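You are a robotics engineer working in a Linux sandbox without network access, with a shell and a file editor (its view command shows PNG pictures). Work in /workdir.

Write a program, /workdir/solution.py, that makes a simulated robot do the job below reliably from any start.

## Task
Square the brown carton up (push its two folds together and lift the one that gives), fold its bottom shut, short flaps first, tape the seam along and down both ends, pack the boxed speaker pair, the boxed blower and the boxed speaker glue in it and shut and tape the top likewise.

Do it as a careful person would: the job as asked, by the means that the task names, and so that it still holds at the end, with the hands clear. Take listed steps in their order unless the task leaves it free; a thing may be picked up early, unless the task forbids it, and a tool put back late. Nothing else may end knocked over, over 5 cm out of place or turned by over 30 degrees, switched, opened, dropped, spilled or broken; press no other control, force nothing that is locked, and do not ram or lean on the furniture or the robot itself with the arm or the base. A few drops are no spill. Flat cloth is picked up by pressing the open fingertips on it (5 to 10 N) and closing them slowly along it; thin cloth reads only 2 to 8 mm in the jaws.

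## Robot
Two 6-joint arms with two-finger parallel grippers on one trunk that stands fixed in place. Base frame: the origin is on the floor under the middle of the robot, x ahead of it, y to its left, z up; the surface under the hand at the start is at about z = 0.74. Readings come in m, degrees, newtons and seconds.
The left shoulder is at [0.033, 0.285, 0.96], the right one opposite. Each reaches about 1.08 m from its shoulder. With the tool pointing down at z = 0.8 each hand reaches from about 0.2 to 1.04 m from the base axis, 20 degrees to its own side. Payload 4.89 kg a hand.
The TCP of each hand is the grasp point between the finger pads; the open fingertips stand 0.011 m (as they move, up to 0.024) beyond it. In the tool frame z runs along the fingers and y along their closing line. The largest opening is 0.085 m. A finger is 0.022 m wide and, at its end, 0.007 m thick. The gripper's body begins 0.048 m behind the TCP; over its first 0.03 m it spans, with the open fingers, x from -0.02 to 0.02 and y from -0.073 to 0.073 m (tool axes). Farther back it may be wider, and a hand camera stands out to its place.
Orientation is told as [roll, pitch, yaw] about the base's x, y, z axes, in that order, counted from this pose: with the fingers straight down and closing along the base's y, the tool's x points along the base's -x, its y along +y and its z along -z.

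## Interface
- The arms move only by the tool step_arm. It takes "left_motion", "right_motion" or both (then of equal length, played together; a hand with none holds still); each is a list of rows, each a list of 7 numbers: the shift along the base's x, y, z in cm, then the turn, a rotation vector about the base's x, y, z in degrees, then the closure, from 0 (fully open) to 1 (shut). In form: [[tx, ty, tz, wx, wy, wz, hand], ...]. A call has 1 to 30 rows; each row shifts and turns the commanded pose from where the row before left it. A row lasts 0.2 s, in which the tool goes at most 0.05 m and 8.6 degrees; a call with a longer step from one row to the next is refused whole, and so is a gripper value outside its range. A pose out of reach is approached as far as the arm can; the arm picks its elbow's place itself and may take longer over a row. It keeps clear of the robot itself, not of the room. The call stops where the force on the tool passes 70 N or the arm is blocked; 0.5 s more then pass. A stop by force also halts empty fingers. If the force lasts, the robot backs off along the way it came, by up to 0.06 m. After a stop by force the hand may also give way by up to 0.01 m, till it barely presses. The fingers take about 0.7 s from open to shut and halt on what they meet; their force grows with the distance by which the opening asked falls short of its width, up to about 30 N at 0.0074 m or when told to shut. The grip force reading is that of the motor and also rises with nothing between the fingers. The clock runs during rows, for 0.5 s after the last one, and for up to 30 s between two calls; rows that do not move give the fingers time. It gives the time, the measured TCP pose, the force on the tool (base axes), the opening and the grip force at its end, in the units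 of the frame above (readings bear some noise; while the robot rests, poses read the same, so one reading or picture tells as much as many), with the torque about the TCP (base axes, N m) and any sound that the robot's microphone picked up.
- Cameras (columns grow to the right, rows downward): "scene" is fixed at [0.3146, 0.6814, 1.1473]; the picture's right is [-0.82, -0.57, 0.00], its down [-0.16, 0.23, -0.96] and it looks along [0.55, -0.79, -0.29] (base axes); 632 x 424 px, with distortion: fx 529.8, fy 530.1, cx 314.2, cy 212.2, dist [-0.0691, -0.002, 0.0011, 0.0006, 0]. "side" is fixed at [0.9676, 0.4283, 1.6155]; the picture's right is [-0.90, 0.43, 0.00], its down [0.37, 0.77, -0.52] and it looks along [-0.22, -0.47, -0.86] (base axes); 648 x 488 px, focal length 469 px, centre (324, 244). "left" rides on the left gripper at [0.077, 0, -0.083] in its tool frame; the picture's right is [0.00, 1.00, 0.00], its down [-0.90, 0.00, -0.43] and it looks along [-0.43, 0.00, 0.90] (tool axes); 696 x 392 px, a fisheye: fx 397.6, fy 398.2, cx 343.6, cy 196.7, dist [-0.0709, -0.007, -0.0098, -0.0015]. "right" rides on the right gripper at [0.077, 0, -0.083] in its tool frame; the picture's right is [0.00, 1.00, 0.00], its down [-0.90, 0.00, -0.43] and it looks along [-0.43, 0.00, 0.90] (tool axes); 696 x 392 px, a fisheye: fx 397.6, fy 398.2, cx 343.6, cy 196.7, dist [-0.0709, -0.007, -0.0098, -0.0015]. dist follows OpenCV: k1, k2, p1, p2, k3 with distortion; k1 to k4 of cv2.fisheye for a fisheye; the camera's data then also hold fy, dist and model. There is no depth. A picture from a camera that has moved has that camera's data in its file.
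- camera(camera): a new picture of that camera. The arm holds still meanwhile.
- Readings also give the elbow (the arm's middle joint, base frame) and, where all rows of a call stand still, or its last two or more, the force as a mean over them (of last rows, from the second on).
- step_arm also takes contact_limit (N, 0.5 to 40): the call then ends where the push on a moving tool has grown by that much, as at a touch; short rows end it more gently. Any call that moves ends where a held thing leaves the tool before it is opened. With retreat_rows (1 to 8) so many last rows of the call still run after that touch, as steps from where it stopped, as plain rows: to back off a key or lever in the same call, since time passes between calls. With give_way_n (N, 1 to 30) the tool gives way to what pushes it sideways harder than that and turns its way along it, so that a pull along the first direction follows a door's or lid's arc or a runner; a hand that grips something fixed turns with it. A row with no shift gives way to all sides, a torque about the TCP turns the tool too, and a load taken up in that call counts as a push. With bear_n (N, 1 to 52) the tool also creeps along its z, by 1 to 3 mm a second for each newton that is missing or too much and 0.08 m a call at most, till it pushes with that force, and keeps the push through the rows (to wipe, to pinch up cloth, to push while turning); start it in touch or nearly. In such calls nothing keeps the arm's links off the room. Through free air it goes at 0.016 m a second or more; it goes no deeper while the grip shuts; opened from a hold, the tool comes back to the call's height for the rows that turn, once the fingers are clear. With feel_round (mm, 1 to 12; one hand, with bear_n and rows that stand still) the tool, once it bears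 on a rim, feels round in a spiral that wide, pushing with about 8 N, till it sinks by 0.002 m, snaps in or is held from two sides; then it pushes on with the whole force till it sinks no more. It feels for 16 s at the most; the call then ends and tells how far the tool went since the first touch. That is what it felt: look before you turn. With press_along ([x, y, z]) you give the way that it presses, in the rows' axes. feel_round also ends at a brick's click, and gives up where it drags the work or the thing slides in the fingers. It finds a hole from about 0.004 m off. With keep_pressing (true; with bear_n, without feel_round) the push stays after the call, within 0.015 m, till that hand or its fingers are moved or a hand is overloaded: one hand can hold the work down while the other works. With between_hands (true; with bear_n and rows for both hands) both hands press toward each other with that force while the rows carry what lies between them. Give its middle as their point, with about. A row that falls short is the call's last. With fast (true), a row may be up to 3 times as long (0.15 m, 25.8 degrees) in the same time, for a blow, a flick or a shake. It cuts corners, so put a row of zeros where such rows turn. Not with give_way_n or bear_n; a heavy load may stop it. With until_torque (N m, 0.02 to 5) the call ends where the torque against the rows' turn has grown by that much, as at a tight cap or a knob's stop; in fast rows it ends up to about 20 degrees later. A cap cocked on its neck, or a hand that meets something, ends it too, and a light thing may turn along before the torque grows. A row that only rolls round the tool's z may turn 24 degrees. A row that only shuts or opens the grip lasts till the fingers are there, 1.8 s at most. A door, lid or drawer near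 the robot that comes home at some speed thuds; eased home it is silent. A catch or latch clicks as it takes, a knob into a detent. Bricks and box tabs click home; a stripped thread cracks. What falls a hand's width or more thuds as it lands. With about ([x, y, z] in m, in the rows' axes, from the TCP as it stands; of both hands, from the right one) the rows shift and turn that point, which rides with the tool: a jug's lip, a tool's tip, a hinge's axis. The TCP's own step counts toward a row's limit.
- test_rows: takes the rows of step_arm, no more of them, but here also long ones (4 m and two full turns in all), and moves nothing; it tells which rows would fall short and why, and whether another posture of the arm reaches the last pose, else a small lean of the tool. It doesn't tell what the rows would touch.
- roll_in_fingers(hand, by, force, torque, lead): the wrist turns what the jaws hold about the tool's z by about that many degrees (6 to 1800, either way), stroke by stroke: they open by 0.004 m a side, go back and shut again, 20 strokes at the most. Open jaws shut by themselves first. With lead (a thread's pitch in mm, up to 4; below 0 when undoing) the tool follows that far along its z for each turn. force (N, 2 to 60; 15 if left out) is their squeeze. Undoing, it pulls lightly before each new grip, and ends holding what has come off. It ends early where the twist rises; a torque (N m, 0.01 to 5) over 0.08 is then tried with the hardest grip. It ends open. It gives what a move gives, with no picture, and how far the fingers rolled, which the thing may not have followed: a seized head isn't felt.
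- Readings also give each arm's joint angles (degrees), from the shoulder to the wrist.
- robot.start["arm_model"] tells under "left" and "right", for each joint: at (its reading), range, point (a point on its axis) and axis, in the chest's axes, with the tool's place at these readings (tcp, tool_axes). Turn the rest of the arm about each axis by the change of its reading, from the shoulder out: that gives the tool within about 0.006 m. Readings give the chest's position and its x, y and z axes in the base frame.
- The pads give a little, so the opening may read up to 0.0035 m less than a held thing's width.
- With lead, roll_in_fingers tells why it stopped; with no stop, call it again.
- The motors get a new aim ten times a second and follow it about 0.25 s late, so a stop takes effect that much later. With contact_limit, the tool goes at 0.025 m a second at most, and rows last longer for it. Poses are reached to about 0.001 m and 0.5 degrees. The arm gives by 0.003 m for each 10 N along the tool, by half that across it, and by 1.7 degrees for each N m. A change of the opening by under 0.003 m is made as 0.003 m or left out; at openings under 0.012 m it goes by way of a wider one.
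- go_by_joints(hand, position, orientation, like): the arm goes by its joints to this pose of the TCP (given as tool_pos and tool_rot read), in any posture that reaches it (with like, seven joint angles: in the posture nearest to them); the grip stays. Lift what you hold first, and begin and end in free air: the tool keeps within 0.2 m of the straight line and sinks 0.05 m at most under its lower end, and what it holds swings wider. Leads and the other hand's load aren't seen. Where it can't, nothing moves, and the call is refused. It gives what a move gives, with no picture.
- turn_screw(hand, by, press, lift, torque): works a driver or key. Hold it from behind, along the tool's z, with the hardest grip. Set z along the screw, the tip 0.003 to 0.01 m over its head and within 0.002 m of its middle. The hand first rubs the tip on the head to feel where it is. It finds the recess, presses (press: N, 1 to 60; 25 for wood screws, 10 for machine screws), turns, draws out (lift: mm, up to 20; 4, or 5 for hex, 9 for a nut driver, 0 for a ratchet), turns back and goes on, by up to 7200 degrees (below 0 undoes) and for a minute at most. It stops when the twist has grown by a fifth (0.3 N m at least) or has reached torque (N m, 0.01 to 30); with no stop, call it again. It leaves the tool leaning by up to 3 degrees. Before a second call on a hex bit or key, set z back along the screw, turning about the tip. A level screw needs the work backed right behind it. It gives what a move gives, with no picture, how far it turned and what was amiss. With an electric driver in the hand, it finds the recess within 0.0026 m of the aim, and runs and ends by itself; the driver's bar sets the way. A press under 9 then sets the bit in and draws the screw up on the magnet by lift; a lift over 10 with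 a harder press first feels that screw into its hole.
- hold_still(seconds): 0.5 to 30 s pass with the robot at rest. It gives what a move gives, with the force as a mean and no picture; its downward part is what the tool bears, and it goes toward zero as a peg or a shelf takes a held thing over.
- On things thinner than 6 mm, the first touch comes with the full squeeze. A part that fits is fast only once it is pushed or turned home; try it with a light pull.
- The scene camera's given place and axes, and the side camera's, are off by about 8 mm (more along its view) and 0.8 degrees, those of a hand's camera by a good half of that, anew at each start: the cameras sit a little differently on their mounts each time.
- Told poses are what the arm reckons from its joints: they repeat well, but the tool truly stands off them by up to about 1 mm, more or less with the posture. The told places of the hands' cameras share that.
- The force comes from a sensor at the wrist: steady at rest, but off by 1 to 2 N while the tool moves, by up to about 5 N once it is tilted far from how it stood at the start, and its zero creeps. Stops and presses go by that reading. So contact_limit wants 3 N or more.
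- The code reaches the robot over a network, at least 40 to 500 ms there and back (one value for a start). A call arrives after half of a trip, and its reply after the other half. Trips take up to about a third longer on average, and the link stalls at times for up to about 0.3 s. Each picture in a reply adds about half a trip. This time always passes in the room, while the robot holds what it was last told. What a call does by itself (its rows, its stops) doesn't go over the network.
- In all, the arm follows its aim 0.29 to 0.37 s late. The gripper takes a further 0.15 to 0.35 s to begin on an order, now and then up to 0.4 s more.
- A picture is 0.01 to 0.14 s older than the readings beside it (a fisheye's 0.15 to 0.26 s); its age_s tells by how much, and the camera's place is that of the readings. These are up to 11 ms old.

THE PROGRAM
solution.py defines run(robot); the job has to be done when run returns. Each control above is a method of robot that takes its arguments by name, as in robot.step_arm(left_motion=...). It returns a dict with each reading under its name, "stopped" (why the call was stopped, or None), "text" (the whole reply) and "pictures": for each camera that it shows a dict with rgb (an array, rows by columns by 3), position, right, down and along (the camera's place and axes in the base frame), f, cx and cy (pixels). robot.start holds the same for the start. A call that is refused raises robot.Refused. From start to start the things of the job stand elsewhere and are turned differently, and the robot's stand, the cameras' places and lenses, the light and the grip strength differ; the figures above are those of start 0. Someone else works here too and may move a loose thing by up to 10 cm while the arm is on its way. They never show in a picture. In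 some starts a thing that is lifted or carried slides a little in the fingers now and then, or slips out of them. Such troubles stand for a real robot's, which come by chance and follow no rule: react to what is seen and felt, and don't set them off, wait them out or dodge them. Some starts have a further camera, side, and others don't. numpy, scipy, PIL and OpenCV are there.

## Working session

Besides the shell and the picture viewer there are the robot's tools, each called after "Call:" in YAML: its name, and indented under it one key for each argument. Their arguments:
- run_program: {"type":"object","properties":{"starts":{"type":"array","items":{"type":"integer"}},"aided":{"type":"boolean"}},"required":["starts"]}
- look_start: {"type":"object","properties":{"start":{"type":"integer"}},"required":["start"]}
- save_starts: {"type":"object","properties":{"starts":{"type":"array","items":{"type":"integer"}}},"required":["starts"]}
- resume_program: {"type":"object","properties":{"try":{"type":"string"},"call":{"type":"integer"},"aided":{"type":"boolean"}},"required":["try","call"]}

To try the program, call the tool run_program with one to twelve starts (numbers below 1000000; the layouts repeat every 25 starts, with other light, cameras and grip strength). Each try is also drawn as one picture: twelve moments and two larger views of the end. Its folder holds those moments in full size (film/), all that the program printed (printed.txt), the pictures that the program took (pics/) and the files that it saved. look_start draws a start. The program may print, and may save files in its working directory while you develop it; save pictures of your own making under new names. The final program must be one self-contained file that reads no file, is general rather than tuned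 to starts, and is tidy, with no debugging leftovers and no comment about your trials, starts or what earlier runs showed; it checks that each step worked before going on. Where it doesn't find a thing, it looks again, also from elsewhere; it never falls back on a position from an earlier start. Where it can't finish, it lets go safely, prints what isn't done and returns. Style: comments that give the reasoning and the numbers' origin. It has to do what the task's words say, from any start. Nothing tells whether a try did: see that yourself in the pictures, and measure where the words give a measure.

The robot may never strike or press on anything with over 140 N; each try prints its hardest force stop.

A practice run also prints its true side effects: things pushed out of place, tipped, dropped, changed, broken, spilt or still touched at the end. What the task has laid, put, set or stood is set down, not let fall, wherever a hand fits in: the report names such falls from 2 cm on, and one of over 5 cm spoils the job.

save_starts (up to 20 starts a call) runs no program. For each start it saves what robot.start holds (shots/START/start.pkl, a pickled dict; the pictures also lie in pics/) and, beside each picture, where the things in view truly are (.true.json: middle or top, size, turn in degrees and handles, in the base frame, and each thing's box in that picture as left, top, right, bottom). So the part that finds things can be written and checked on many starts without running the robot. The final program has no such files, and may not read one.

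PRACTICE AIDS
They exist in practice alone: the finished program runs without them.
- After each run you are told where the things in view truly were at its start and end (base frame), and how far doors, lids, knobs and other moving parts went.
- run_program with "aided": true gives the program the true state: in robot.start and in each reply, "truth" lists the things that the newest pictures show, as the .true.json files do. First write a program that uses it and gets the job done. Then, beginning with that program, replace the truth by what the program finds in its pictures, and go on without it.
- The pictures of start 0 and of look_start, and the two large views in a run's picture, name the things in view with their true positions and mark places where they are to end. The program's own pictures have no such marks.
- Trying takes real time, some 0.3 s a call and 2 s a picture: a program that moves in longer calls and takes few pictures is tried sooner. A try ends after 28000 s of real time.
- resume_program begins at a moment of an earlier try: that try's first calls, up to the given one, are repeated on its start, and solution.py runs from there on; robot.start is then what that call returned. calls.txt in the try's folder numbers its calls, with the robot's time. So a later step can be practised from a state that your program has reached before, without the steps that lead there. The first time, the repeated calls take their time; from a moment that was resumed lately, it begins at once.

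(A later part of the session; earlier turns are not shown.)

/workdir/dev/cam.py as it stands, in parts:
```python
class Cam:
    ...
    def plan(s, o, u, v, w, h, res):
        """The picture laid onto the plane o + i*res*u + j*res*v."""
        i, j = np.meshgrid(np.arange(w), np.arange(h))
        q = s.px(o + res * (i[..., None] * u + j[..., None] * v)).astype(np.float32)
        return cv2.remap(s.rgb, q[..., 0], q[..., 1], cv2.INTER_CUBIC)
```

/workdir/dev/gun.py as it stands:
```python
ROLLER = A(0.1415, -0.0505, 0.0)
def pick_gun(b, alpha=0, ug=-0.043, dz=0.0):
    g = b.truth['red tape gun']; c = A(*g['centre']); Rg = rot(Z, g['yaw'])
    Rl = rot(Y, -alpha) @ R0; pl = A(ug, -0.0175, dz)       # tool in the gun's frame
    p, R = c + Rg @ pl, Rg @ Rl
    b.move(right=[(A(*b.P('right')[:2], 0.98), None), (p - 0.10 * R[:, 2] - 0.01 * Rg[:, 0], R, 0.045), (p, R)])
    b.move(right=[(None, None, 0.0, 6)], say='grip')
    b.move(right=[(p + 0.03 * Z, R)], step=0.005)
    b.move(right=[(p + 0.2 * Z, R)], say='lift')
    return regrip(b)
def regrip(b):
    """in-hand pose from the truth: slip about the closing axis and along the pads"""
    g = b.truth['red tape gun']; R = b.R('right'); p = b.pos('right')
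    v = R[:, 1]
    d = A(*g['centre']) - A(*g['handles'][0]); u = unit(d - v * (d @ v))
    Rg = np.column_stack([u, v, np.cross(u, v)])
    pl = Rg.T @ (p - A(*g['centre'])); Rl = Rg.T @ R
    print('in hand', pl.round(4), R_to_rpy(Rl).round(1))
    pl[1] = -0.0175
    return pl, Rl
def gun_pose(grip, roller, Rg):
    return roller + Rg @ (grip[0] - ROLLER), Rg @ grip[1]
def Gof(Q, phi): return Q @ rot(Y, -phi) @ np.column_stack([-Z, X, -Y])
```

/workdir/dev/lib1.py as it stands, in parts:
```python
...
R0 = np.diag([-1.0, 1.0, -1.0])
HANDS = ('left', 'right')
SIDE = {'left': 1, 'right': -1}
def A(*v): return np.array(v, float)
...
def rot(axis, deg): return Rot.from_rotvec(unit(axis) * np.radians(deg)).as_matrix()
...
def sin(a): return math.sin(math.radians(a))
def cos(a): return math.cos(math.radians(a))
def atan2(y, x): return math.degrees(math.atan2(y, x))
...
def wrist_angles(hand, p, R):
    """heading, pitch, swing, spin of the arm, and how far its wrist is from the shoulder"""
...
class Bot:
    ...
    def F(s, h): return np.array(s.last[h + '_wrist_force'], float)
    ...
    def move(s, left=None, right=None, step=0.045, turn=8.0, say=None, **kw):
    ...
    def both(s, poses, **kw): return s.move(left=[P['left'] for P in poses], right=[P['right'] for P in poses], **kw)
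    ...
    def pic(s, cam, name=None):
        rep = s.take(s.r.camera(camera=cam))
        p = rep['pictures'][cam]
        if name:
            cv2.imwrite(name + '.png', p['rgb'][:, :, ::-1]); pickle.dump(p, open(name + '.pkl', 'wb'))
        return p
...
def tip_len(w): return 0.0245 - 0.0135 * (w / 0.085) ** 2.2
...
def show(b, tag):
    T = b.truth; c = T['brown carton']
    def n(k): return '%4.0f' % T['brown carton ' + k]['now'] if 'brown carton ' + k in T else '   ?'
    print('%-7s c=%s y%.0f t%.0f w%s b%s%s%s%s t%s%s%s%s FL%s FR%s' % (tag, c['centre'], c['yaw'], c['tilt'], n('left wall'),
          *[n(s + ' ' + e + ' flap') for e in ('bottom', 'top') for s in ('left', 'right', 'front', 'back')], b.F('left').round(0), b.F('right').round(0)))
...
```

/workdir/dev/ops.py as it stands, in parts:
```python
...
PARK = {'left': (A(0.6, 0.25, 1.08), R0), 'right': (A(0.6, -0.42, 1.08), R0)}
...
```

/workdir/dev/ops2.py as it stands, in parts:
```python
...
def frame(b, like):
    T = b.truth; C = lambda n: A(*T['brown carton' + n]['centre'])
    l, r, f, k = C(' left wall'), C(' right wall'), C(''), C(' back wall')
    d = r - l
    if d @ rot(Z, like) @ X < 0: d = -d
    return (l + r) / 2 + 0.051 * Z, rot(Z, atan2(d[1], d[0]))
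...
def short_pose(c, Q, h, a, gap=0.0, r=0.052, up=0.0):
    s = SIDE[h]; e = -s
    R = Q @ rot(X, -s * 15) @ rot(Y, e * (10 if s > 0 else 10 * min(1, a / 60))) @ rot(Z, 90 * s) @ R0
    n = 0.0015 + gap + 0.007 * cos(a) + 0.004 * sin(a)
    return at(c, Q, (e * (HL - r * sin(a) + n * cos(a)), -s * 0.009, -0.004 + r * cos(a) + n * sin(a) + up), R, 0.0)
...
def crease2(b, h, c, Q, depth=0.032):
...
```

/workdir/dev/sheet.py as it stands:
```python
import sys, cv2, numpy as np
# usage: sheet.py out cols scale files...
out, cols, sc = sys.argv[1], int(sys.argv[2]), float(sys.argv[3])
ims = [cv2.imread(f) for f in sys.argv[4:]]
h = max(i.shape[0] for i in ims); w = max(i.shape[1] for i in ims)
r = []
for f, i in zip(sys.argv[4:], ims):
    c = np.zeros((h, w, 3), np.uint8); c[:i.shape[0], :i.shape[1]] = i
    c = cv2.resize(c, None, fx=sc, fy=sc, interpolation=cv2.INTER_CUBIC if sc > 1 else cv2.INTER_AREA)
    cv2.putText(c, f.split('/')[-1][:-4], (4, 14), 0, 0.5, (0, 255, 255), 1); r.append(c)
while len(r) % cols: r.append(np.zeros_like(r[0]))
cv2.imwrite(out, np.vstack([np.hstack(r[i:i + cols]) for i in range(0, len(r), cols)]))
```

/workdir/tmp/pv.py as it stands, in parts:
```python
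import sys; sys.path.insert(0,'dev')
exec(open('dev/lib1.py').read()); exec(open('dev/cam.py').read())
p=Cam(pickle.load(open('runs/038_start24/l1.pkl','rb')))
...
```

View /workdir/tmp/v.png

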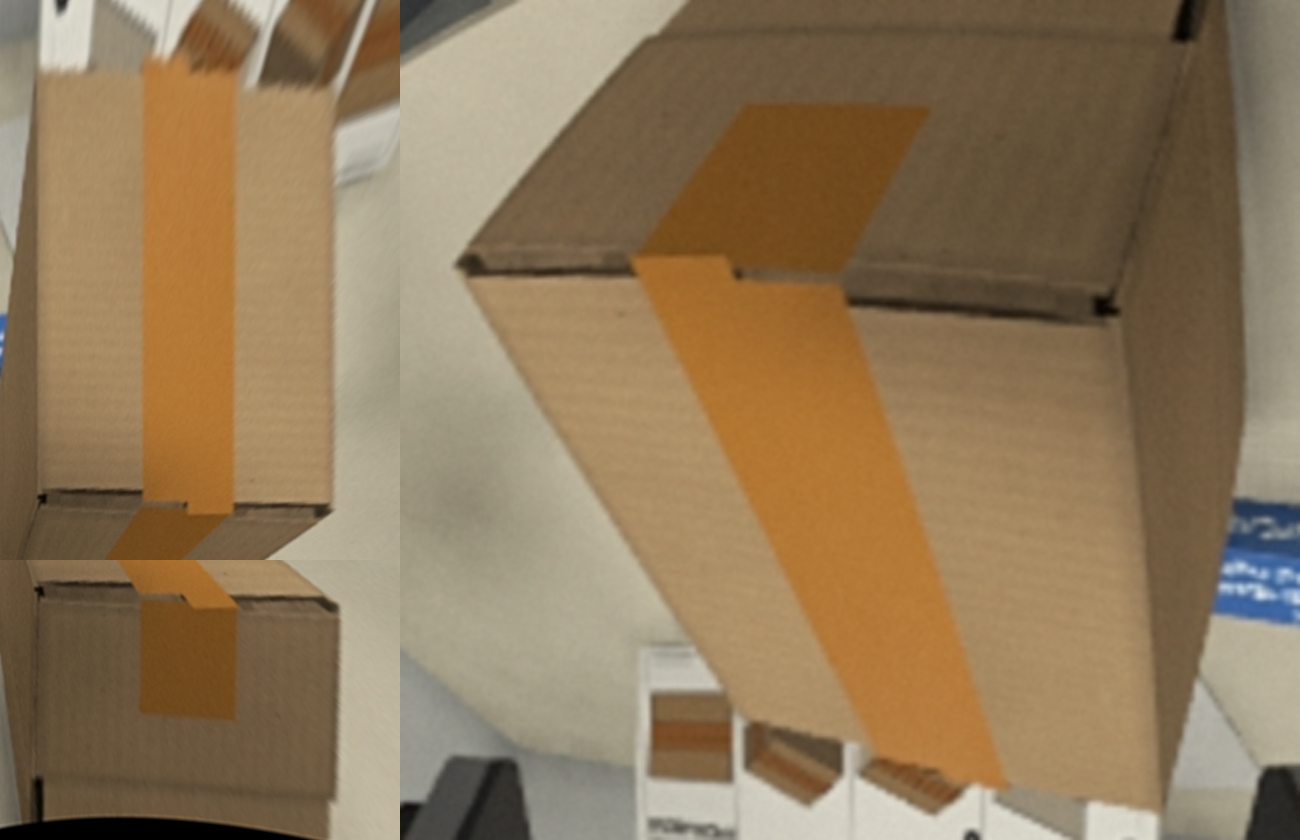

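```bash
cd /workdir; cat dev/model.py; cat > tmp/k.py <<'E'
exec(open('dev/lib1.py').read())
def pose(c, yaw, pitch, gap, lam, half, w=0.06):
    out = {}; Q = rot(Z, yaw)
    for h, s in SIDE.items():
        R = Q @ rot(Y, -pitch) @ rot(X, -s * lam) @ rot(Z, -90 * s) @ R0
        out[h] = (c + s * (half + gap) * Q @ Y - R @ A(-0.011, 0, tip_len(w)), R, w)
    return out
for cx in (0.72,0.77):
  for lam in (30,40):
    for pitch,z in ((65,0.866),(50,0.866),(-25,0.80),(-40,0.80)):
        P=pose(A(cx,-0.1,z),-20,pitch,0.04,lam,0.078)
        print(cx,lam,pitch,[(wrist_angles(h,*P[h][:2])[0].round(0).tolist(),round(wrist_angles(h,*P[h][:2])[1],3)) for h in HANDS])
E
python tmp/k.py
```

```text
exec(open('/workdir/dev/lib1.py').read()); exec(open('/workdir/dev/gun.py').read())
def seg(a, b, r, ds=0.015):
    n = max(2, int(np.linalg.norm(b - a) / ds) + 1)
    return np.c_[a + (b - a) * np.linspace(0, 1, n)[:, None], np.full(n, r)]
def hand_balls(p, R, w=0.0):
    t = tip_len(w); L = []
    for s in (-1, 1):
        for x in (-0.006, 0.006):
            L.append(seg(A(x, s * (w / 2 + 0.0035), t - 0.004), A(x, s * (w / 2 + 0.006), t - 0.035), 0.005, 0.005))
        for x in (-0.01, 0.01):
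            L.append(seg(A(x, s * (w / 2 + 0.015), t - 0.048), A(x, s * (0.051 + w * 0.15), -0.063), 0.01, 0.008))
            L.append(seg(A(x, s * (0.051 + w * 0.15), -0.063), A(x, s * 0.025, -0.095), 0.01, 0.008))
    L.append(seg(A(0, 0, -0.095), A(0, 0, -0.297), 0.038))
    L.append(seg(A(-0.035, -0.012, -0.103), A(-0.035, 0.012, -0.103), 0.021))
    L.append(seg(A(0.081, -0.01, -0.101), A(0.081, 0.01, -0.101), 0.022))
    B = np.vstack(L); B[:, :3] = p + B[:, :3] @ R.T
    return B
def skeleton(hand, p, R):
    if hand == 'left': p, R = MIRROR @ p, MIRROR @ R @ MIRROR
    S = A(0.06, -0.42, 0.96); z = R[:, 2]; w = p - 0.242 * z - S
    head = atan2(w[1], w[0]) - math.degrees(math.asin(min(1, 0.134 / math.hypot(w[0], w[1]))))
    e, n = A(cos(head), sin(head), 0), A(-sin(head), cos(head), 0)
    a = unit(np.cross(z, n)); w1 = w - 0.1 * a
    d = min(0.8169, math.hypot(w1 @ e, w1[2]))
    al = atan2(w1[2], w1 @ e) + math.degrees(math.acos((0.425 ** 2 + d * d - 0.392 ** 2) / (2 * 0.425 * d)))
    el = 0.425 * (cos(al) * e + sin(al) * Z); f = w1 - 0.127 * n
    L = [seg(0.138 * n, el + 0.138 * n, 0.055), seg(el + 0.15 * n, el + 0.01 * n, 0.06), seg(el + 0.007 * n, f, 0.04), seg(f - 0.02 * n, w1, 0.042), seg(w1 - 0.02 * a, w, 0.042)]
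    B = np.vstack(L); B[:, :3] += S
    if hand == 'left': B[:, 1] *= -1
    return B
def arm_balls(hand, p, R, w=0.0): return np.vstack([skeleton(hand, p, R), hand_balls(p, R, w)])
def gun_balls(roller, G):
    L = [seg(A(-0.14, -0.0175, 0), A(-0.024, -0.0175, 0), 0.02)]
    for w in (-0.017, 0, 0.017):
        L.append(np.array([[0.035 + 0.043 * cos(a), 0.008 + 0.043 * sin(a), w, 0.012] for a in range(0, 360, 15)]))
        L.append(seg(A(0.1415, -0.0505, w), A(0.03, -0.034, w), 0.012)); L.append(seg(A(0.125, -0.035, w), A(0.05, 0, w), 0.012))
    B = np.vstack(L); B[:, :3] = roller + (B[:, :3] - ROLLER) @ G.T
    return B
def gap(a, b): return (np.linalg.norm(a[:, None, :3] - b[None, :, :3], axis=2) - a[:, None, 3] - b[None, :, 3]).min()
def box_gap(B, c, Q, half):
    d = np.abs((B[:, :3] - c) @ Q) - half
    return (np.linalg.norm(np.maximum(d, 0), axis=1) + np.minimum(d.max(1), 0) - B[:, 3]).min()
GRIP = (A(-0.055, -0.0175, -0.006), rpy_to_R([0, -35.6, 0]))
def flap_gap(B, c, Q, s, a):
    """long flap on side s, folded in by a"""
    Rf = Q @ rot(X, s * a); return box_gap(B, c + Q @ A(0, s * 0.0767, 0) + Rf @ A(0, 0, 0.038), Rf, A(0.11, 0.0015, 0.038))
0.72 30 65 [([8.0, -61.0, 49.0, -97.0], 0.542), ([2.0, -68.0, 80.0, -81.0], 0.364)]
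0.72 30 50 [([8.0, -45.0, 51.0, -100.0], 0.544), ([0.0, -55.0, 76.0, -77.0], 0.358)]
0.72 30 -25 [([12.0, 29.0, 64.0, -98.0], 0.798), ([-8.0, 18.0, 55.0, -76.0], 0.556)]
0.72 30 -40 [([12.0, 43.0, 65.0, -97.0], 0.86), ([-9.0, 34.0, 53.0, -79.0], 0.613)]
0.72 40 65 [([5.0, -57.0, 37.0, -101.0], 0.564), ([-4.0, -69.0, 64.0, -83.0], 0.366)]
0.72 40 50 [([5.0, -40.0, 40.0, -105.0], 0.561), ([-5.0, -56.0, 62.0, -79.0], 0.358)]
0.72 40 -25 [([9.0, 32.0, 55.0, -102.0], 0.788), ([-11.0, 17.0, 47.0, -78.0], 0.528)]
0.72 40 -40 [([10.0, 46.0, 57.0, -99.0], 0.844), ([-11.0, 34.0, 45.0, -81.0], 0.581)]
0.77 30 65 [([7.0, -61.0, 48.0, -97.0], 0.59), ([2.0, -68.0, 80.0, -81.0], 0.412)]
0.77 30 50 [([8.0, -44.0, 51.0, -100.0], 0.592), ([0.0, -55.0, 76.0, -77.0], 0.408)]
0.77 30 -25 [([11.0, 29.0, 64.0, -99.0], 0.846), ([-7.0, 17.0, 55.0, -76.0], 0.606)]
0.77 30 -40 [([12.0, 43.0, 66.0, -97.0], 0.908), ([-8.0, 34.0, 53.0, -78.0], 0.663)]
0.77 40 65 [([4.0, -57.0, 36.0, -101.0], 0.612), ([-4.0, -69.0, 65.0, -83.0], 0.416)]
0.77 40 50 [([5.0, -39.0, 39.0, -105.0], 0.61), ([-5.0, -56.0, 62.0, -79.0], 0.409)]
0.77 40 -25 [([9.0, 33.0, 55.0, -102.0], 0.836), ([-10.0, 17.0, 46.0, -77.0], 0.579)]
0.77 40 -40 [([9.0, 46.0, 57.0, -100.0], 0.893), ([-11.0, 33.0, 44.0, -80.0], 0.631)]
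```

```bash
cd /workdir; cat > tmp/lay.py <<'E'
import json,glob,numpy as np,cv2
S=300
def load(i):
    T={}
    for f in glob.glob(f'shots/{i}/pics/*.true.json')+glob.glob(f'shots/{i}/*.true.json'):
        d=json.load(open(f)); d=d['things'] if isinstance(d,dict) and 'things' in d else d
        for t in d: T[t['name']]=t
    return T
if __name__=='__main__':
    tiles=[]
    for i in range(25):
        T=load(i); im=np.full((230,330,3),255,np.uint8)
        px=lambda p:(int((0.4-p[1])*S),int((1.25-p[0])*S))
        def rect(c,yaw,x0,x1,y0,y1,col):
            a=np.radians(yaw);u=np.array([np.cos(a),np.sin(a)]);v=np.array([-u[1],u[0]])
            cv2.fillPoly(im,[np.array([px(c[:2]+u*x+v*y) for x,y in((x0,y0),(x1,y0),(x1,y1),(x0,y1))])],col)
        for g in np.arange(0.5,1.3,0.1): cv2.line(im,px((g,0.4)),px((g,-0.7)),(225,225,225))
        for g in np.arange(-0.7,0.41,0.1): cv2.line(im,px((0.4,g)),px((1.3,g)),(225,225,225) if abs(g)>0.01 else (160,160,160))
        t=T['brown carton']; rect(np.array(t['centre']),t['yaw'],-0.11,0.26,-0.127,0.127,(90,140,180))
        for n,col in(('boxed speaker pair',(200,80,0)),('boxed blower',(0,110,255)),('boxed speaker glue',(0,150,0)),('red tape gun',(0,0,220))):
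            if n in T:
                t=T[n];s=t['size']; rect(np.array(t['centre']),t['yaw'],-s[0]/2,s[0]/2,-s[1]/2,s[1]/2,col)
        cv2.circle(im,px((0.75,-0.1)),3,(0,0,0),-1)
        cv2.putText(im,str(i),(3,15),0,0.5,(0,0,0)); cv2.rectangle(im,(0,0),(329,229),(0,0,0))
        tiles.append(im)
    cv2.imwrite('tmp/v.png',np.vstack([np.hstack(tiles[r*5:r*5+5]) for r in range(5)]))
E
python tmp/lay.py
```

```text
(no output)
```

View /workdir/tmp/v.png

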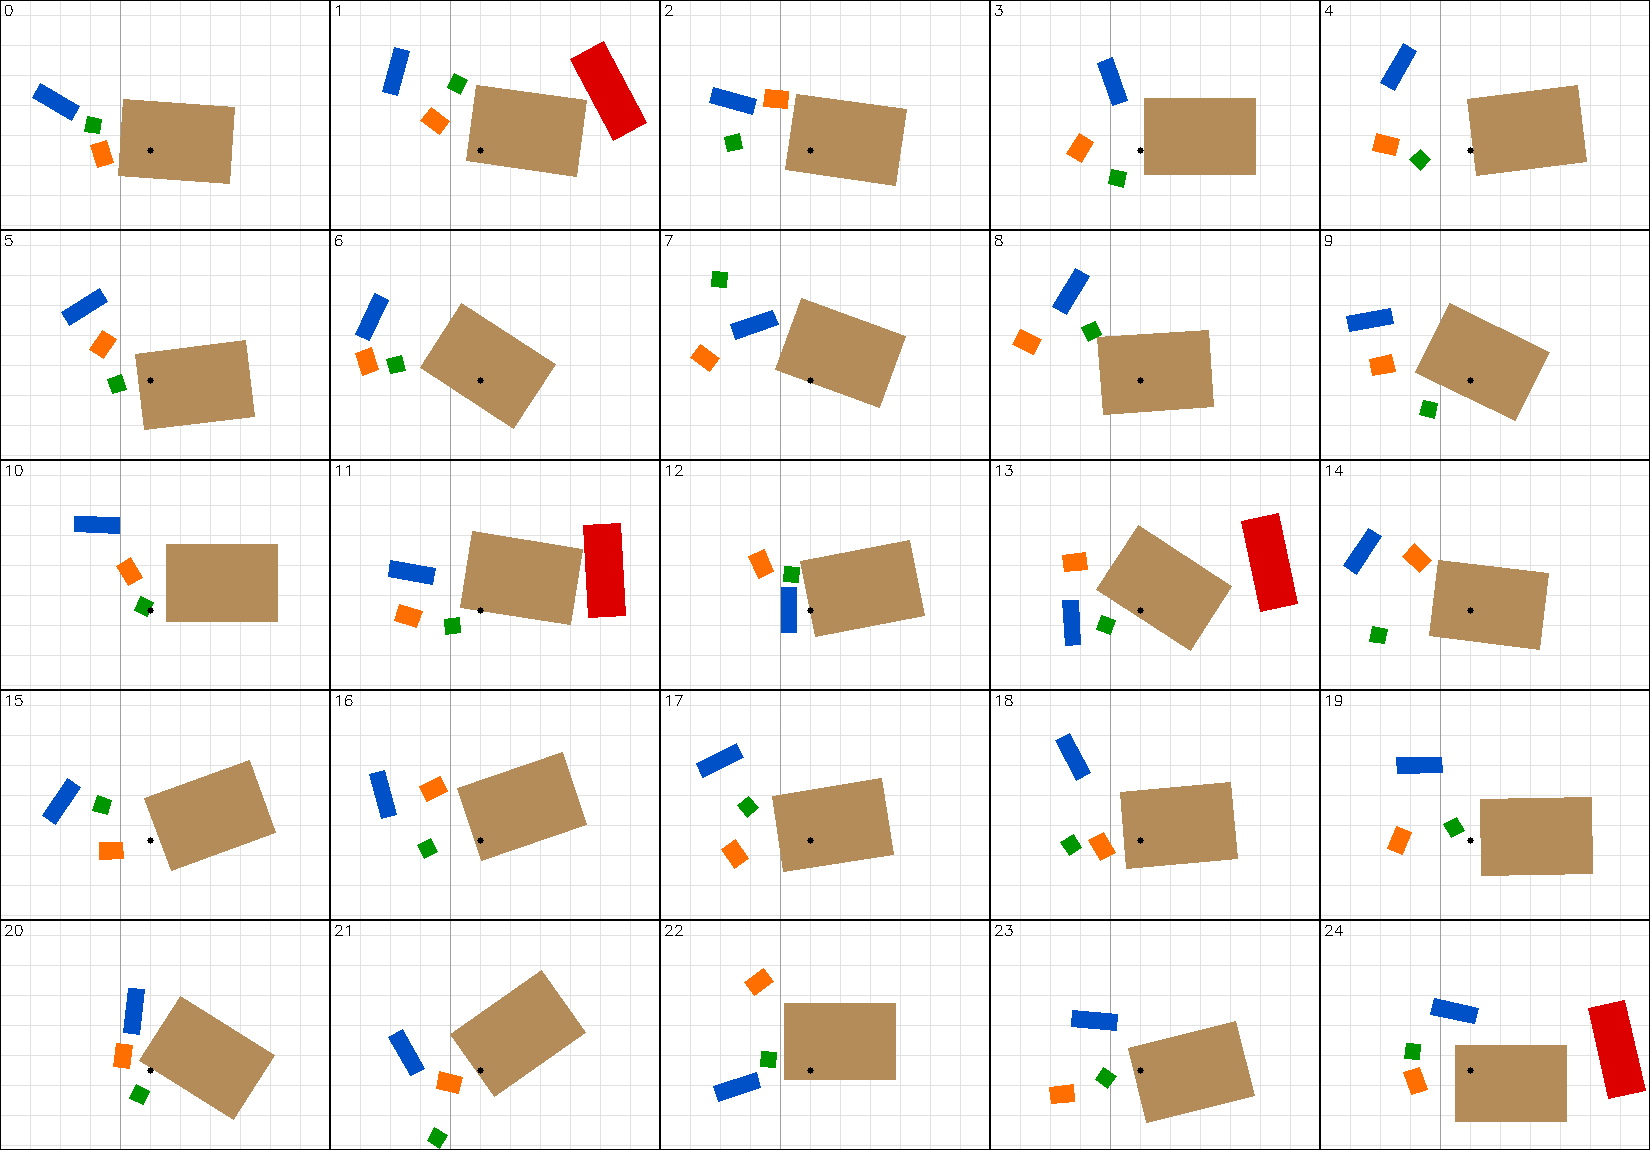

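```bash
cd /workdir; ls shots/21/pics shots/20/pics; python dev/sheet.py tmp/v.png 3 0.75 shots/21/pics/*scene.png shots/21/pics/*left.png shots/21/pics/*right.png shots/20/pics/*scene.png shots/20/pics/*left.png shots/20/pics/*right.png shots/13/pics/*scene.png shots/13/pics/*left.png shots/13/pics/*right.png; python - <<'E'
import pickle
for i in (21,20,13,6):
    s=pickle.load(open(f'/workdir/shots/{i}/start.pkl','rb'))
    print(i,s['left_tool_pos'],s['left_tool_rot'],s['right_tool_pos'],s['chest position'],s['chest axes'])
E
```

```text
shots/20/pics:
000_left.json
000_left.png
000_left.true.json
000_right.json
000_right.png
000_right.true.json
000_scene.json
000_scene.png
000_scene.true.json
000_side.json
000_side.png
000_side.true.json

shots/21/pics:
000_left.json
000_left.png
000_left.true.json
000_right.json
000_right.png
000_right.true.json
000_scene.json
000_scene.png
000_scene.true.json
000_side.json
000_side.png
000_side.true.json
21 [0.5484, 0.1136, 0.9828] [0.0, 0.0, -0.1] [0.6345, -0.3958, 1.012] [-0.0, -0.0001, 0.96] [[1.0, -0.0002, 0.0], [0.0002, 1.0, 0.0], [0.0, 0.0, 1.0]]
20 [0.6227, 0.1904, 1.0415] [0.0, 0.0, -0.1] [0.6207, -0.3534, 1.0649] [0.0001, 0.0002, 0.9602] [[1.0, 0.0, 0.0], [0.0, 1.0, 0.0], [0.0, 0.0, 1.0]]
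13 [0.5243, 0.1989, 0.9926] [0.0, 0.0, 0.0] [0.7017, -0.3255, 0.9799] [0.0, -0.0, 0.9601] [[1.0, 0.0, 0.0], [0.0, 1.0, 0.0], [0.0, 0.0, 1.0]]
6 [0.5857, 0.2701, 0.9984] [0.0, 0.0, 0.0] [0.5599, -0.2079, 1.0588] [-0.0001, -0.0002, 0.96] [[1.0, 0.0, 0.0], [0.0, 1.0, 0.0], [0.0, 0.0, 1.0]]
```

View /workdir/tmp/v.png

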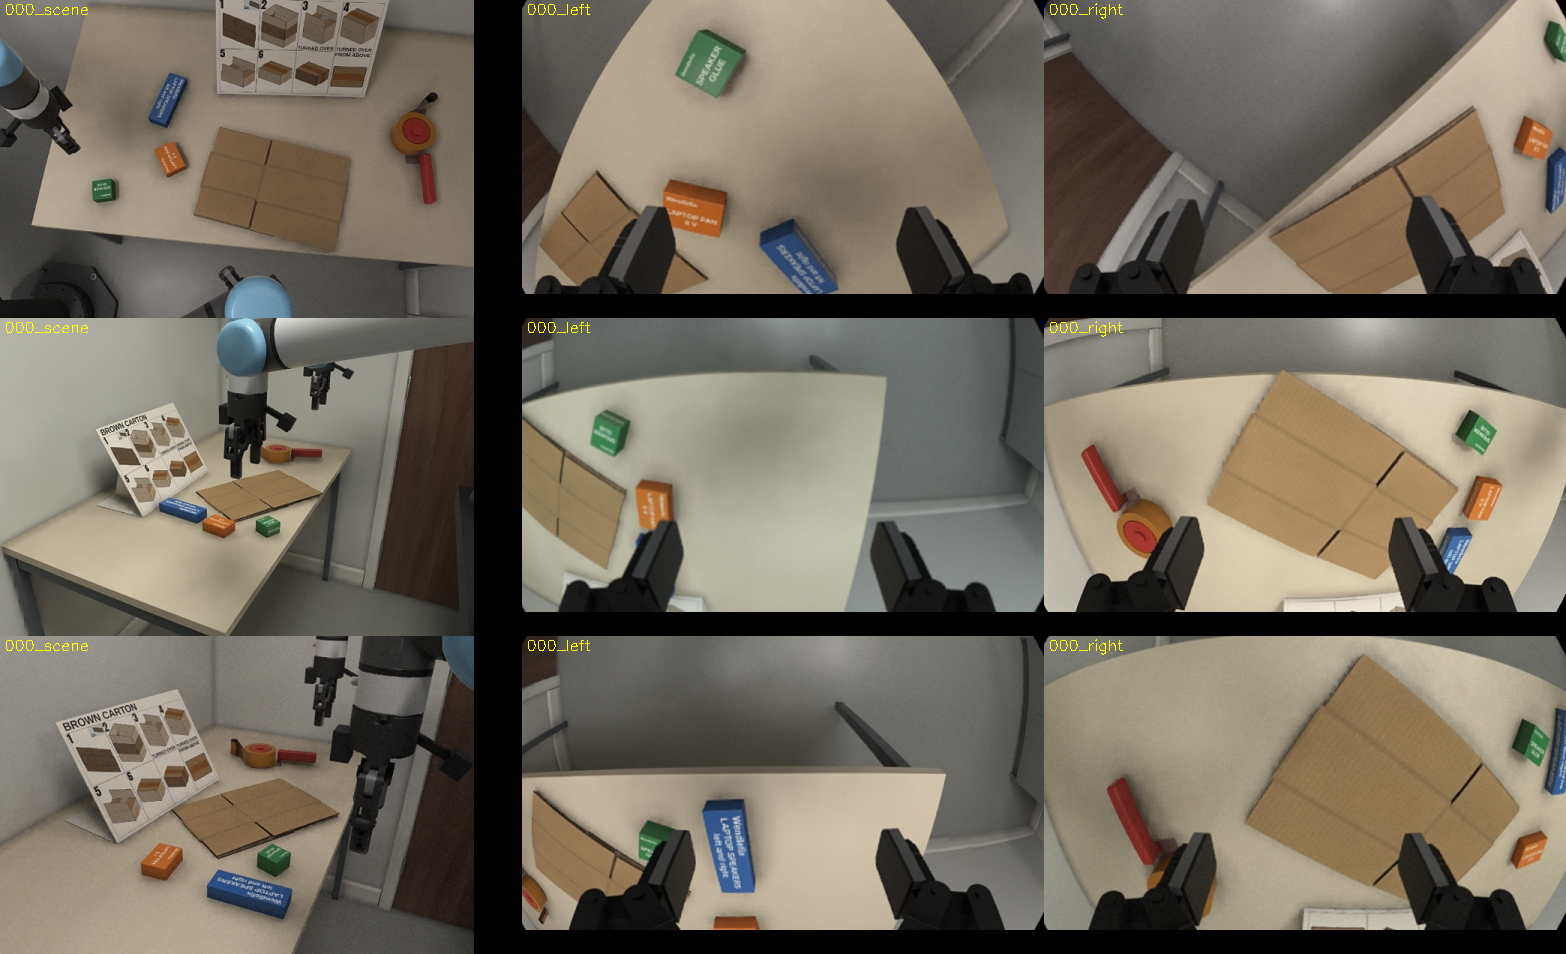

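```bash
cd /workdir; cat > tmp/plan.py <<'E'
exec(open('dev/lib1.py').read()); exec(open('dev/cam.py').read())
tiles=[]; res=0.004; W,H=340,250
for i in range(25):
    s=pickle.load(open(f'shots/{i}/start.pkl','rb')); ims=[]
    o=A(1.35,0.5,0.745)
    ii,jj=np.meshgrid(np.arange(W),np.arange(H)); P=o+res*(ii[...,None]*-Y+jj[...,None]*-X)
    best=np.zeros((H,W,3),np.uint8); sc=np.full((H,W),-1.0)
    for n,p in s['pictures'].items():
        c=Cam(p); im=c.plan(o,-Y,-X,W,H,res); q=c.px(P); h,w=c.rgb.shape[:2]
        d=(P-c.o); d/=np.linalg.norm(d,axis=2)[...,None]
        ok=(q[...,0]>2)&(q[...,0]<w-3)&(q[...,1]>2)&(q[...,1]<h-3)&(d@c.M[:,2]>0.4)
        f=im.astype(float); v=(f[...,0]-f[...,2])/(f.sum(2)+40)
        k=np.where(ok,0.2+np.abs(cv2.GaussianBlur(v,(0,0),1.5))+0.03*(-d[...,2]),-1)
        best[k>sc]=im[k>sc]; sc=np.maximum(sc,k)
    im=best[:,:,::-1].copy()
    for g in (0.6,0.8,1.0): cv2.line(im,(0,int((1.35-g)/res)),(W,int((1.35-g)/res)),(255,255,255))
    for g in (0,-0.5): cv2.line(im,(int((0.5-g)/res),0),(int((0.5-g)/res),H),(255,255,255))
    cv2.putText(im,str(i),(3,18),0,0.7,(0,255,255),2); tiles.append(im)
cv2.imwrite('tmp/v.png',np.vstack([np.hstack(tiles[r*5:r*5+5]) for r in range(5)]))
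E
python tmp/plan.py
```

```text
(no output)
```

View /workdir/tmp/v.png

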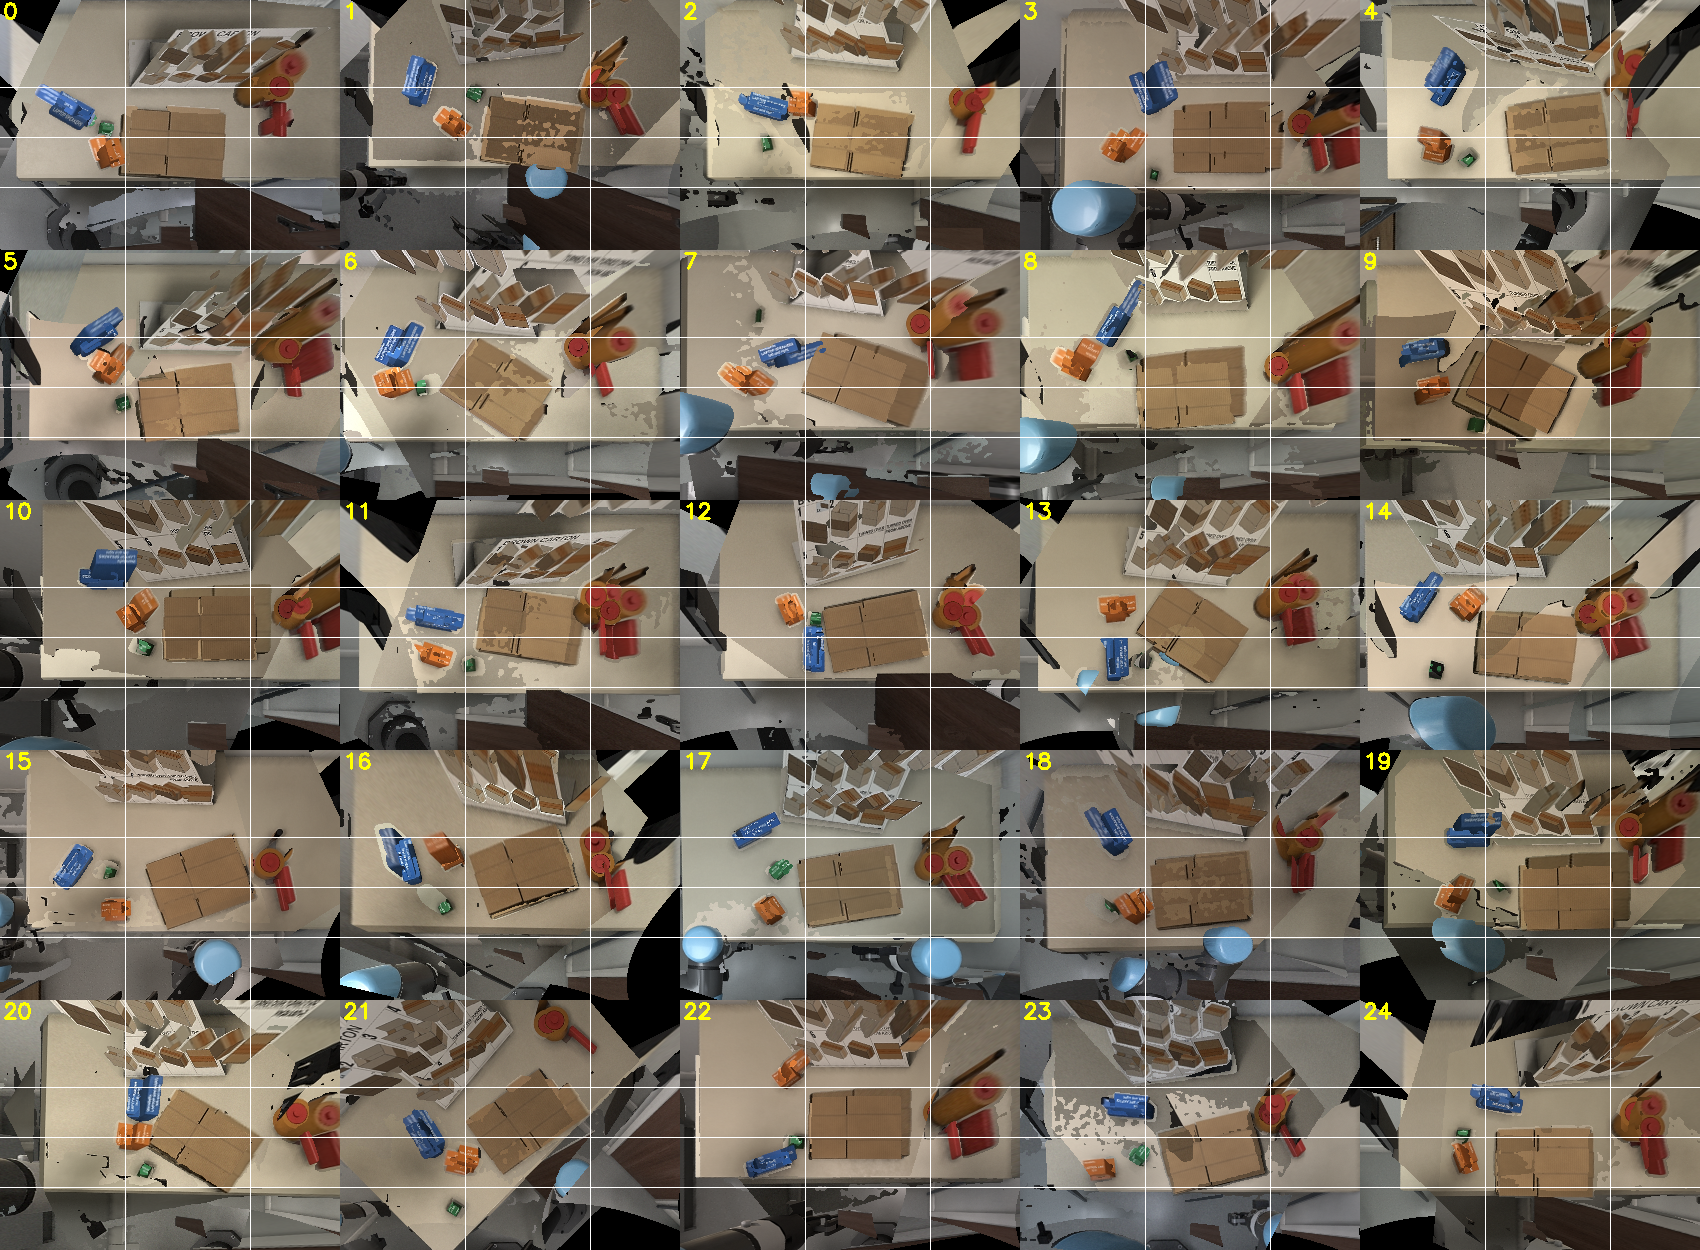

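```bash
cd /workdir/dev; cat > e19.py <<'E'
def go(b, tries=3, **kw):
    for i in range(tries):
        rep = b.move(**kw)
        if not rep['stopped'] or 'left the tool' not in rep['stopped']: break
        kw = {k: (v[-1:] if k in HANDS else v) for k, v in kw.items()}
    return rep
def turn90(b, c0, yaw0, c1, yaw1, top, half=0.078, P0=(70, 55), lam=40):
    w = 0.06
    def pose(c, yaw, k, gap):
        out = {}; Q = rot(Z, yaw)
        for (h, s), p0 in zip(SIDE.items(), P0):
            R = Q @ rot(Y, 90 * k - p0) @ rot(X, -s * lam) @ rot(Z, -90 * s) @ R0
            out[h] = (c + s * (half + gap) * Q @ Y - R @ A(-0.011, 0, tip_len(w)), R, w)
        return out
    b.both([pose(c0 + 0.12 * Z, yaw0, 0, 0.06), pose(c0, yaw0, 0, 0.02)])
    b.both([pose(c0, yaw0, 0, 0.0)], step=0.005); show(b, 'touch')
    gap = 0
    for i in range(5):
        f = (b.F('left') - b.F('right')) @ rot(Z, yaw0) @ Y / 2
        if f > 7: break
        gap -= max(0.0007, (9 - f) / 6000)
        b.both([pose(c0, yaw0, 0, gap)], step=0.005)
    show(b, 'squeeze'); print(gap)
    up = A(c0[0], c0[1], top); dn = A(c1[0], c1[1], top)
    b.both([pose(up, yaw0, 0, gap)], step=0.02)
    b.both([pose(up + (dn - up) * k, yaw0 + (yaw1 - yaw0) * k, k, gap) for k in np.linspace(0, 1, 16)[1:]]); show(b, 'turned')
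    b.both([pose(c1 + 0.01 * Z, yaw1, 1, gap)], step=0.015)
    b.both([pose(c1, yaw1, 1, gap)], step=0.004); show(b, 'down')
    for i in range(2): rep = b.both([pose(c1, yaw1, 1, 0.012)], step=0.005)
    b.both([pose(c1 + 0.03 * Z, yaw1, 0.8, 0.03), pose(c1 + 0.1 * Z, yaw1, 0.3, 0.06)]); show(b, 'free')
def run(robot):
    b = Bot(robot)
    b.pic('side')
    pl, Rl = regrip(b)
    Rg = rot(Z, 13); g = A(0.818, -0.589, 0.769)
    b.move(right=[(g + Rg @ pl + 0.15 * Z, Rg @ Rl), (g + Rg @ pl + 0.025 * Z, Rg @ Rl)], say='over')
    b.move(right=[(g + Rg @ pl - 0.005 * Z, Rg @ Rl)], step=0.004, contact_limit=5, say='down')
    b.move(right=[(None, None, 0.045, 5)], say='open')
    b.move(right=[(b.P('right') - 0.08 * b.R('right')[:, 2],), (A(0.65, -0.42, 1.0), R0)])
    print(b.truth['red tape gun'])
    c, Q = frame(b, -20); yaw = atan2(Q[1, 0], Q[0, 0]); c = c - 0.051 * Z
    c1 = A(0.73, -0.10, 0.74 + 0.113)
    turn90(b, c, yaw, c1, -10, 0.74 + 0.18)
    b.pic('side', 'a')
    turn90(b, c1, -10, A(0.73, -0.10, 0.74 + 0.054), -18, 0.74 + 0.15)
    b.move(left=[PARK['left']], right=[PARK['right']])
    b.pic('side', 'b'); print(frame(b, -20))
E
cat lib1.py cam.py gun.py ops.py ops2.py e19.py > ../solution.py; tail -1 ../runs/038_start24/calls.txt
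```

```text
181 357.1 s camera
```

Call:
resume_program:
  try: "038_start24"
  call: 181
  aided: true

```text
start 24: the program ran to its end; ended at 419 s after 32 calls; force stops 0; side effects: none; picture: runs/039_start24/film.png
truly, at the start (base frame, m): brown carton middle [0.704, -0.16, 0.742], turned -90.0 degrees; boxed speaker pair middle [0.946, -0.048, 0.755], turned -102.0 degrees; brown carton inside top [0.659, -0.16, 0.818], turned -90.0 degrees; boxed blower middle [0.713, 0.082, 0.755], turned -160.0 degrees; boxed speaker glue middle [0.812, 0.091, 0.758], turned -96.0 degrees; brown carton right bottom flap middle [0.619, -0.345, 0.744], turned to -0.0 degrees (shut 90.0, open 0.0); brown carton back bottom flap middle [0.615, -0.31, 0.751], turned to 0.0 degrees (shut 90.0, open 0.0); brown carton back wall middle [0.704, -0.31, 0.751], turned to 178.0 degrees (shut 90.0, open 0.0); brown carton back top flap middle [0.793, -0.31, 0.751], turned to 0.0 degrees (shut 90.0, open 0.0); red tape gun middle [0.818, -0.589, 0.769], turned 13.0 degrees; brown carton front bottom flap middle [0.615, -0.16, 0.742], turned to 0.0 degrees (shut 90.0, open 0.0); brown carton left bottom flap middle [0.619, -0.125, 0.748], turned to 0.0 degrees (shut 90.0, open 0.0); brown carton left wall middle [0.704, -0.125, 0.748], turned to 2.0 degrees (shut 90.0, open 0.0); brown carton front top flap middle [0.793, -0.16, 0.742], turned to 0.0 degrees (shut 90.0, open 0.0); brown carton left top flap middle [0.789, -0.125, 0.748], turned to 0.0 degrees (shut 90.0, open 0.0)
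truly, at the end (base frame, m): brown carton middle [0.711, -0.174, 0.792], turned 161.0 degrees; boxed speaker pair middle [0.946, -0.048, 0.755], turned -102.0 degrees; boxed blower middle [0.713, 0.085, 0.755], turned -161.0 degrees; boxed speaker glue middle [0.812, 0.091, 0.758], turned -96.0 degrees; brown carton front top flap middle [0.711, -0.174, 0.881], turned to 0.8 degrees (shut 90.0, open 0.0); brown carton back top flap middle [0.753, -0.028, 0.881], turned to 1.2 degrees (shut 90.0, open 0.0); brown carton right top flap middle [0.626, -0.065, 0.877], turned to 0.6 degrees (shut 90.0, open 0.0); brown carton left top flap middle [0.838, -0.136, 0.877], turned to 0.0 degrees (shut 90.0, open 0.0); red tape gun middle [0.817, -0.59, 0.769], turned 13.0 degrees; brown carton right wall middle [0.626, -0.065, 0.792], turned to 87.5 degrees (shut 90.0, open 0.0); brown carton back wall middle [0.753, -0.027, 0.792], turned to 92.5 degrees (shut 90.0, open 0.0)
truly, parts that move: brown carton right bottom flap turns from 90 (shut) to 0 (open) degrees: -0 at the start, -0 to 94.4 on the way, 91.2 at the end; brown carton back bottom flap turns from 90 (shut) to 0 (open) degrees: 0 at the start, 0 to 90.4 on the way, 90.2 at the end; brown carton back wall turns from 90 (shut) to 0 (open) degrees: 178 at the start, 92.5 to 178 on the way, 92.5 at the end; brown carton back top flap turns from 90 (shut) to 0 (open) degrees: 0 at the start, 0 to 3.3 on the way, 1.2 at the end; brown carton front bottom flap turns from 90 (shut) to 0 (open) degrees: 0 at the start, 0 to 90.3 on the way, 90.2 at the end; brown carton left bottom flap turns from 90 (shut) to 0 (open) degrees: 0 at the start, 0 to 94.8 on the way, 91.8 at the end; brown carton left wall turns from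 90 (shut) to 0 (open) degrees: 2 at the start, 2 to 87.5 on the way, 87.5 at the end; brown carton front top flap turns from 90 (shut) to 0 (open) degrees: 0 at the start, 0 to 0.8 on the way, 0.8 at the end
in hand [-0.0553 -0.0163 -0.0061] [ -0. -31.   0.]
over t=362.3 stopped:  right p=[0.7682, -0.6189, 0.7876] r=[-0.4, -30.7, 13.0] F=[-0.5, -1.0, -4.7] w=0.0221 g=28
down t=364.6 stopped: stopped in row 8 (right hand): the force on the tool changed by as muc right p=[0.7671, -0.6192, 0.7668] r=[0.1, -31.7, 12.7] F=[0.6, -1.2, -2.8] w=0.0221 g=26
open t=366.7 stopped:  right p=[0.7675, -0.619, 0.767] r=[0.0, -31.0, 12.7] F=[-0.4, -1.8, -0.8] w=0.0449 g=0
{'name': 'red tape gun', 'centre': [0.817, -0.59, 0.769], 'size': [0.307, 0.125, 0.058], 'yaw': 13.0, 'tilt': 0, 'foot_top_z': [0.74, 0.798], 'handles': [[0.73, -0.628, 0.769]]}
touch   c=[0.715, -0.175, 0.867] y-14 t90 w  87 b  95  94  90  90 t   0  -0   ?   2 FL[1. 3. 2.] FR[-2. -4. -1.]
squeeze c=[0.715, -0.175, 0.867] y-14 t90 w  87 b  95  94  90  90 t   0  -0   ?   1 FL[3. 9. 2.] FR[-2. -9. -1.]
-0.0022306875445176817
turned  c=[0.719, -0.176, 0.924] y-44 t90 w  87 b  94  93  90  90 t   0  -0   ?   1 FL[3. 7. 0.] FR[-2. -5.  2.]
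down    c=[0.721, -0.177, 0.855] y81 t88 w  87 b  93  93  90  90 t   0   1   ?   1 FL[3. 7. 4.] FR[-3. -7.  5.]
free    c=[0.722, -0.176, 0.853] y81 t87 w  87 b  93  93  90  90 t   0   1   ?   1 FL[0. 0. 2.] FR[ 0. -1. -1.]
touch   c=[0.722, -0.177, 0.854] y81 t88 w  87 b  93  93  90  90 t   0   1   1   1 FL[1. 5. 2.] FR[ 0. -4. -0.]
squeeze c=[0.723, -0.177, 0.855] y81 t88 w  87 b  93  93  90  90 t   0   1   1   1 FL[-0.  8.  2.] FR[-0. -8.  0.]
-0.0021744378338883538
turned  c=[0.711, -0.174, 0.886] y162 t90 w  88 b  92  91  90  90 t   0   1   1   1 FL[1. 8. 2.] FR[ 0. -7.  1.]
down    c=[0.711, -0.174, 0.792] y161 t90 w  88 b  92  91  90  90 t   0   1   1   1 FL[2. 7. 3.] FR[ 0. -7.  5.]
free    c=[0.711, -0.174, 0.792] y161 t90 w  88 b  92  91  90  90 t   0   1   1   1 FL[0. 1. 1.] FR[ 1. -1. -1.]
(array([ 0.732 , -0.1005,  0.843 ]), array([[ 0.94823507,  0.31756929,  0.        ],
       [-0.31756929,  0.94823507,  0.        ],
       [ 0.        ,  0.        ,  1.        ]]))
```

```bash
cd /workdir/dev; cat > e20.py <<'E'
def go(b, tries=3, **kw):
    for i in range(tries):
        rep = b.move(**kw)
        if not rep['stopped'] or 'left the tool' not in rep['stopped']: break
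        kw = {k: (v[-1:] if k in HANDS else v) for k, v in kw.items()}
    return rep
def pack(b, name, c, Q, x, floor, lean=0, off=0.0):
    t = b.truth[name]; L, W, H = t['size']; g = A(*t['centre'])
    yaws = [t['yaw'] + k for k in ((0, 180, -180) if L > W + 0.005 else (0, 90, -90, 180, -180))]
    Rb = rot(Z, min(yaws, key=lambda a: abs(a + 20)))
    Rl = rot(Y, -lean) @ R0; pl = A(off, 0, -H / 2 + 0.008 + 0.011 * sin(lean)) - Rl @ A(0, 0, tip_len(W))
    P = lambda o, Rb, w=None: (o + Rb @ pl, Rb @ Rl, w)
    f0 = b.F('left')
    b.move(left=[(A(*b.P('left')[:2], 1.05),), (A(*(g + Rb @ pl)[:2], 1.05), Rb @ Rl, W + 0.02), P(g + 0.06 * Z, Rb)])
    b.move(left=[P(g, Rb)], step=0.015)
    b.move(left=[(None, None, 0.0, 5)], say='grip')
    o = c + Q @ A(x, 0, 0); o[2] = floor + H / 2
    b.move(left=[P(g + 0.22 * Z, Rb), P(A(o[0], o[1], 0.98), Q)], say='over')
    b.move(left=[P(o + 0.012 * Z, Q)], step=0.015, say='in'); show(b, 'in')
    b.move(left=[P(o - 0.006 * Z, Q)], step=0.003, contact_limit=4, say='down')
    b.move(left=[(None, None, W + 0.01, 4)])
    b.move(left=[(b.P('left') + 0.03 * Z,)], step=0.01); b.move(left=[(A(*b.P('left')[:2], 1.0),)], step=0.03); show(b, 'out')
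    t = b.truth[name]; print(name, (Q.T @ (A(*t['centre']) - c)).round(4), t['yaw'], t['tilt'], t['foot_top_z'])
def run(robot):
    b = Bot(robot)
    b.pic('side')
    c, Q = frame(b, -20)
    pack(b, 'boxed speaker pair', c, Q, 0.017, 0.746)
    c, Q = frame(b, -20)
    pack(b, 'boxed blower', c, Q, 0.003, 0.776, off=0.012)
    c, Q = frame(b, -20)
    pack(b, 'boxed speaker glue', c, Q, 0.073, 0.776, lean=15)
    b.move(left=[PARK['left']]); b.pic('side', 'a')
    c, Q = frame(b, -20)
    S = lambda a, **k: {h: short_pose(c, Q, h, a, **k) for h in HANDS}
    b.both([S(0, gap=0.015, up=0.12), S(0, gap=0.015, up=0.055)]); b.both([S(0, gap=0.015)], step=0.02)
    for a in (0, 40, 80, 100):
        b.both([S(max(0, a - 30)), S(max(0, a - 20)), S(max(0, a - 10)), S(a)], step=0.008); show(b, 'S%d' % a)
    b.both([S(a) for a in (90, 75, 60, 45)] + [S(45, up=0.07)], step=0.015); show(b, 'rel')
    b.move(right=[PARK['right']])
    crease2(b, 'left', c, Q)
    b.move(left=[PARK['left']])
    b.pic('side', 'c')
E
cat lib1.py cam.py gun.py ops.py ops2.py e20.py > ../solution.py; tail -1 ../runs/039_start24/calls.txt
```

```text
213 418.7 s camera
```

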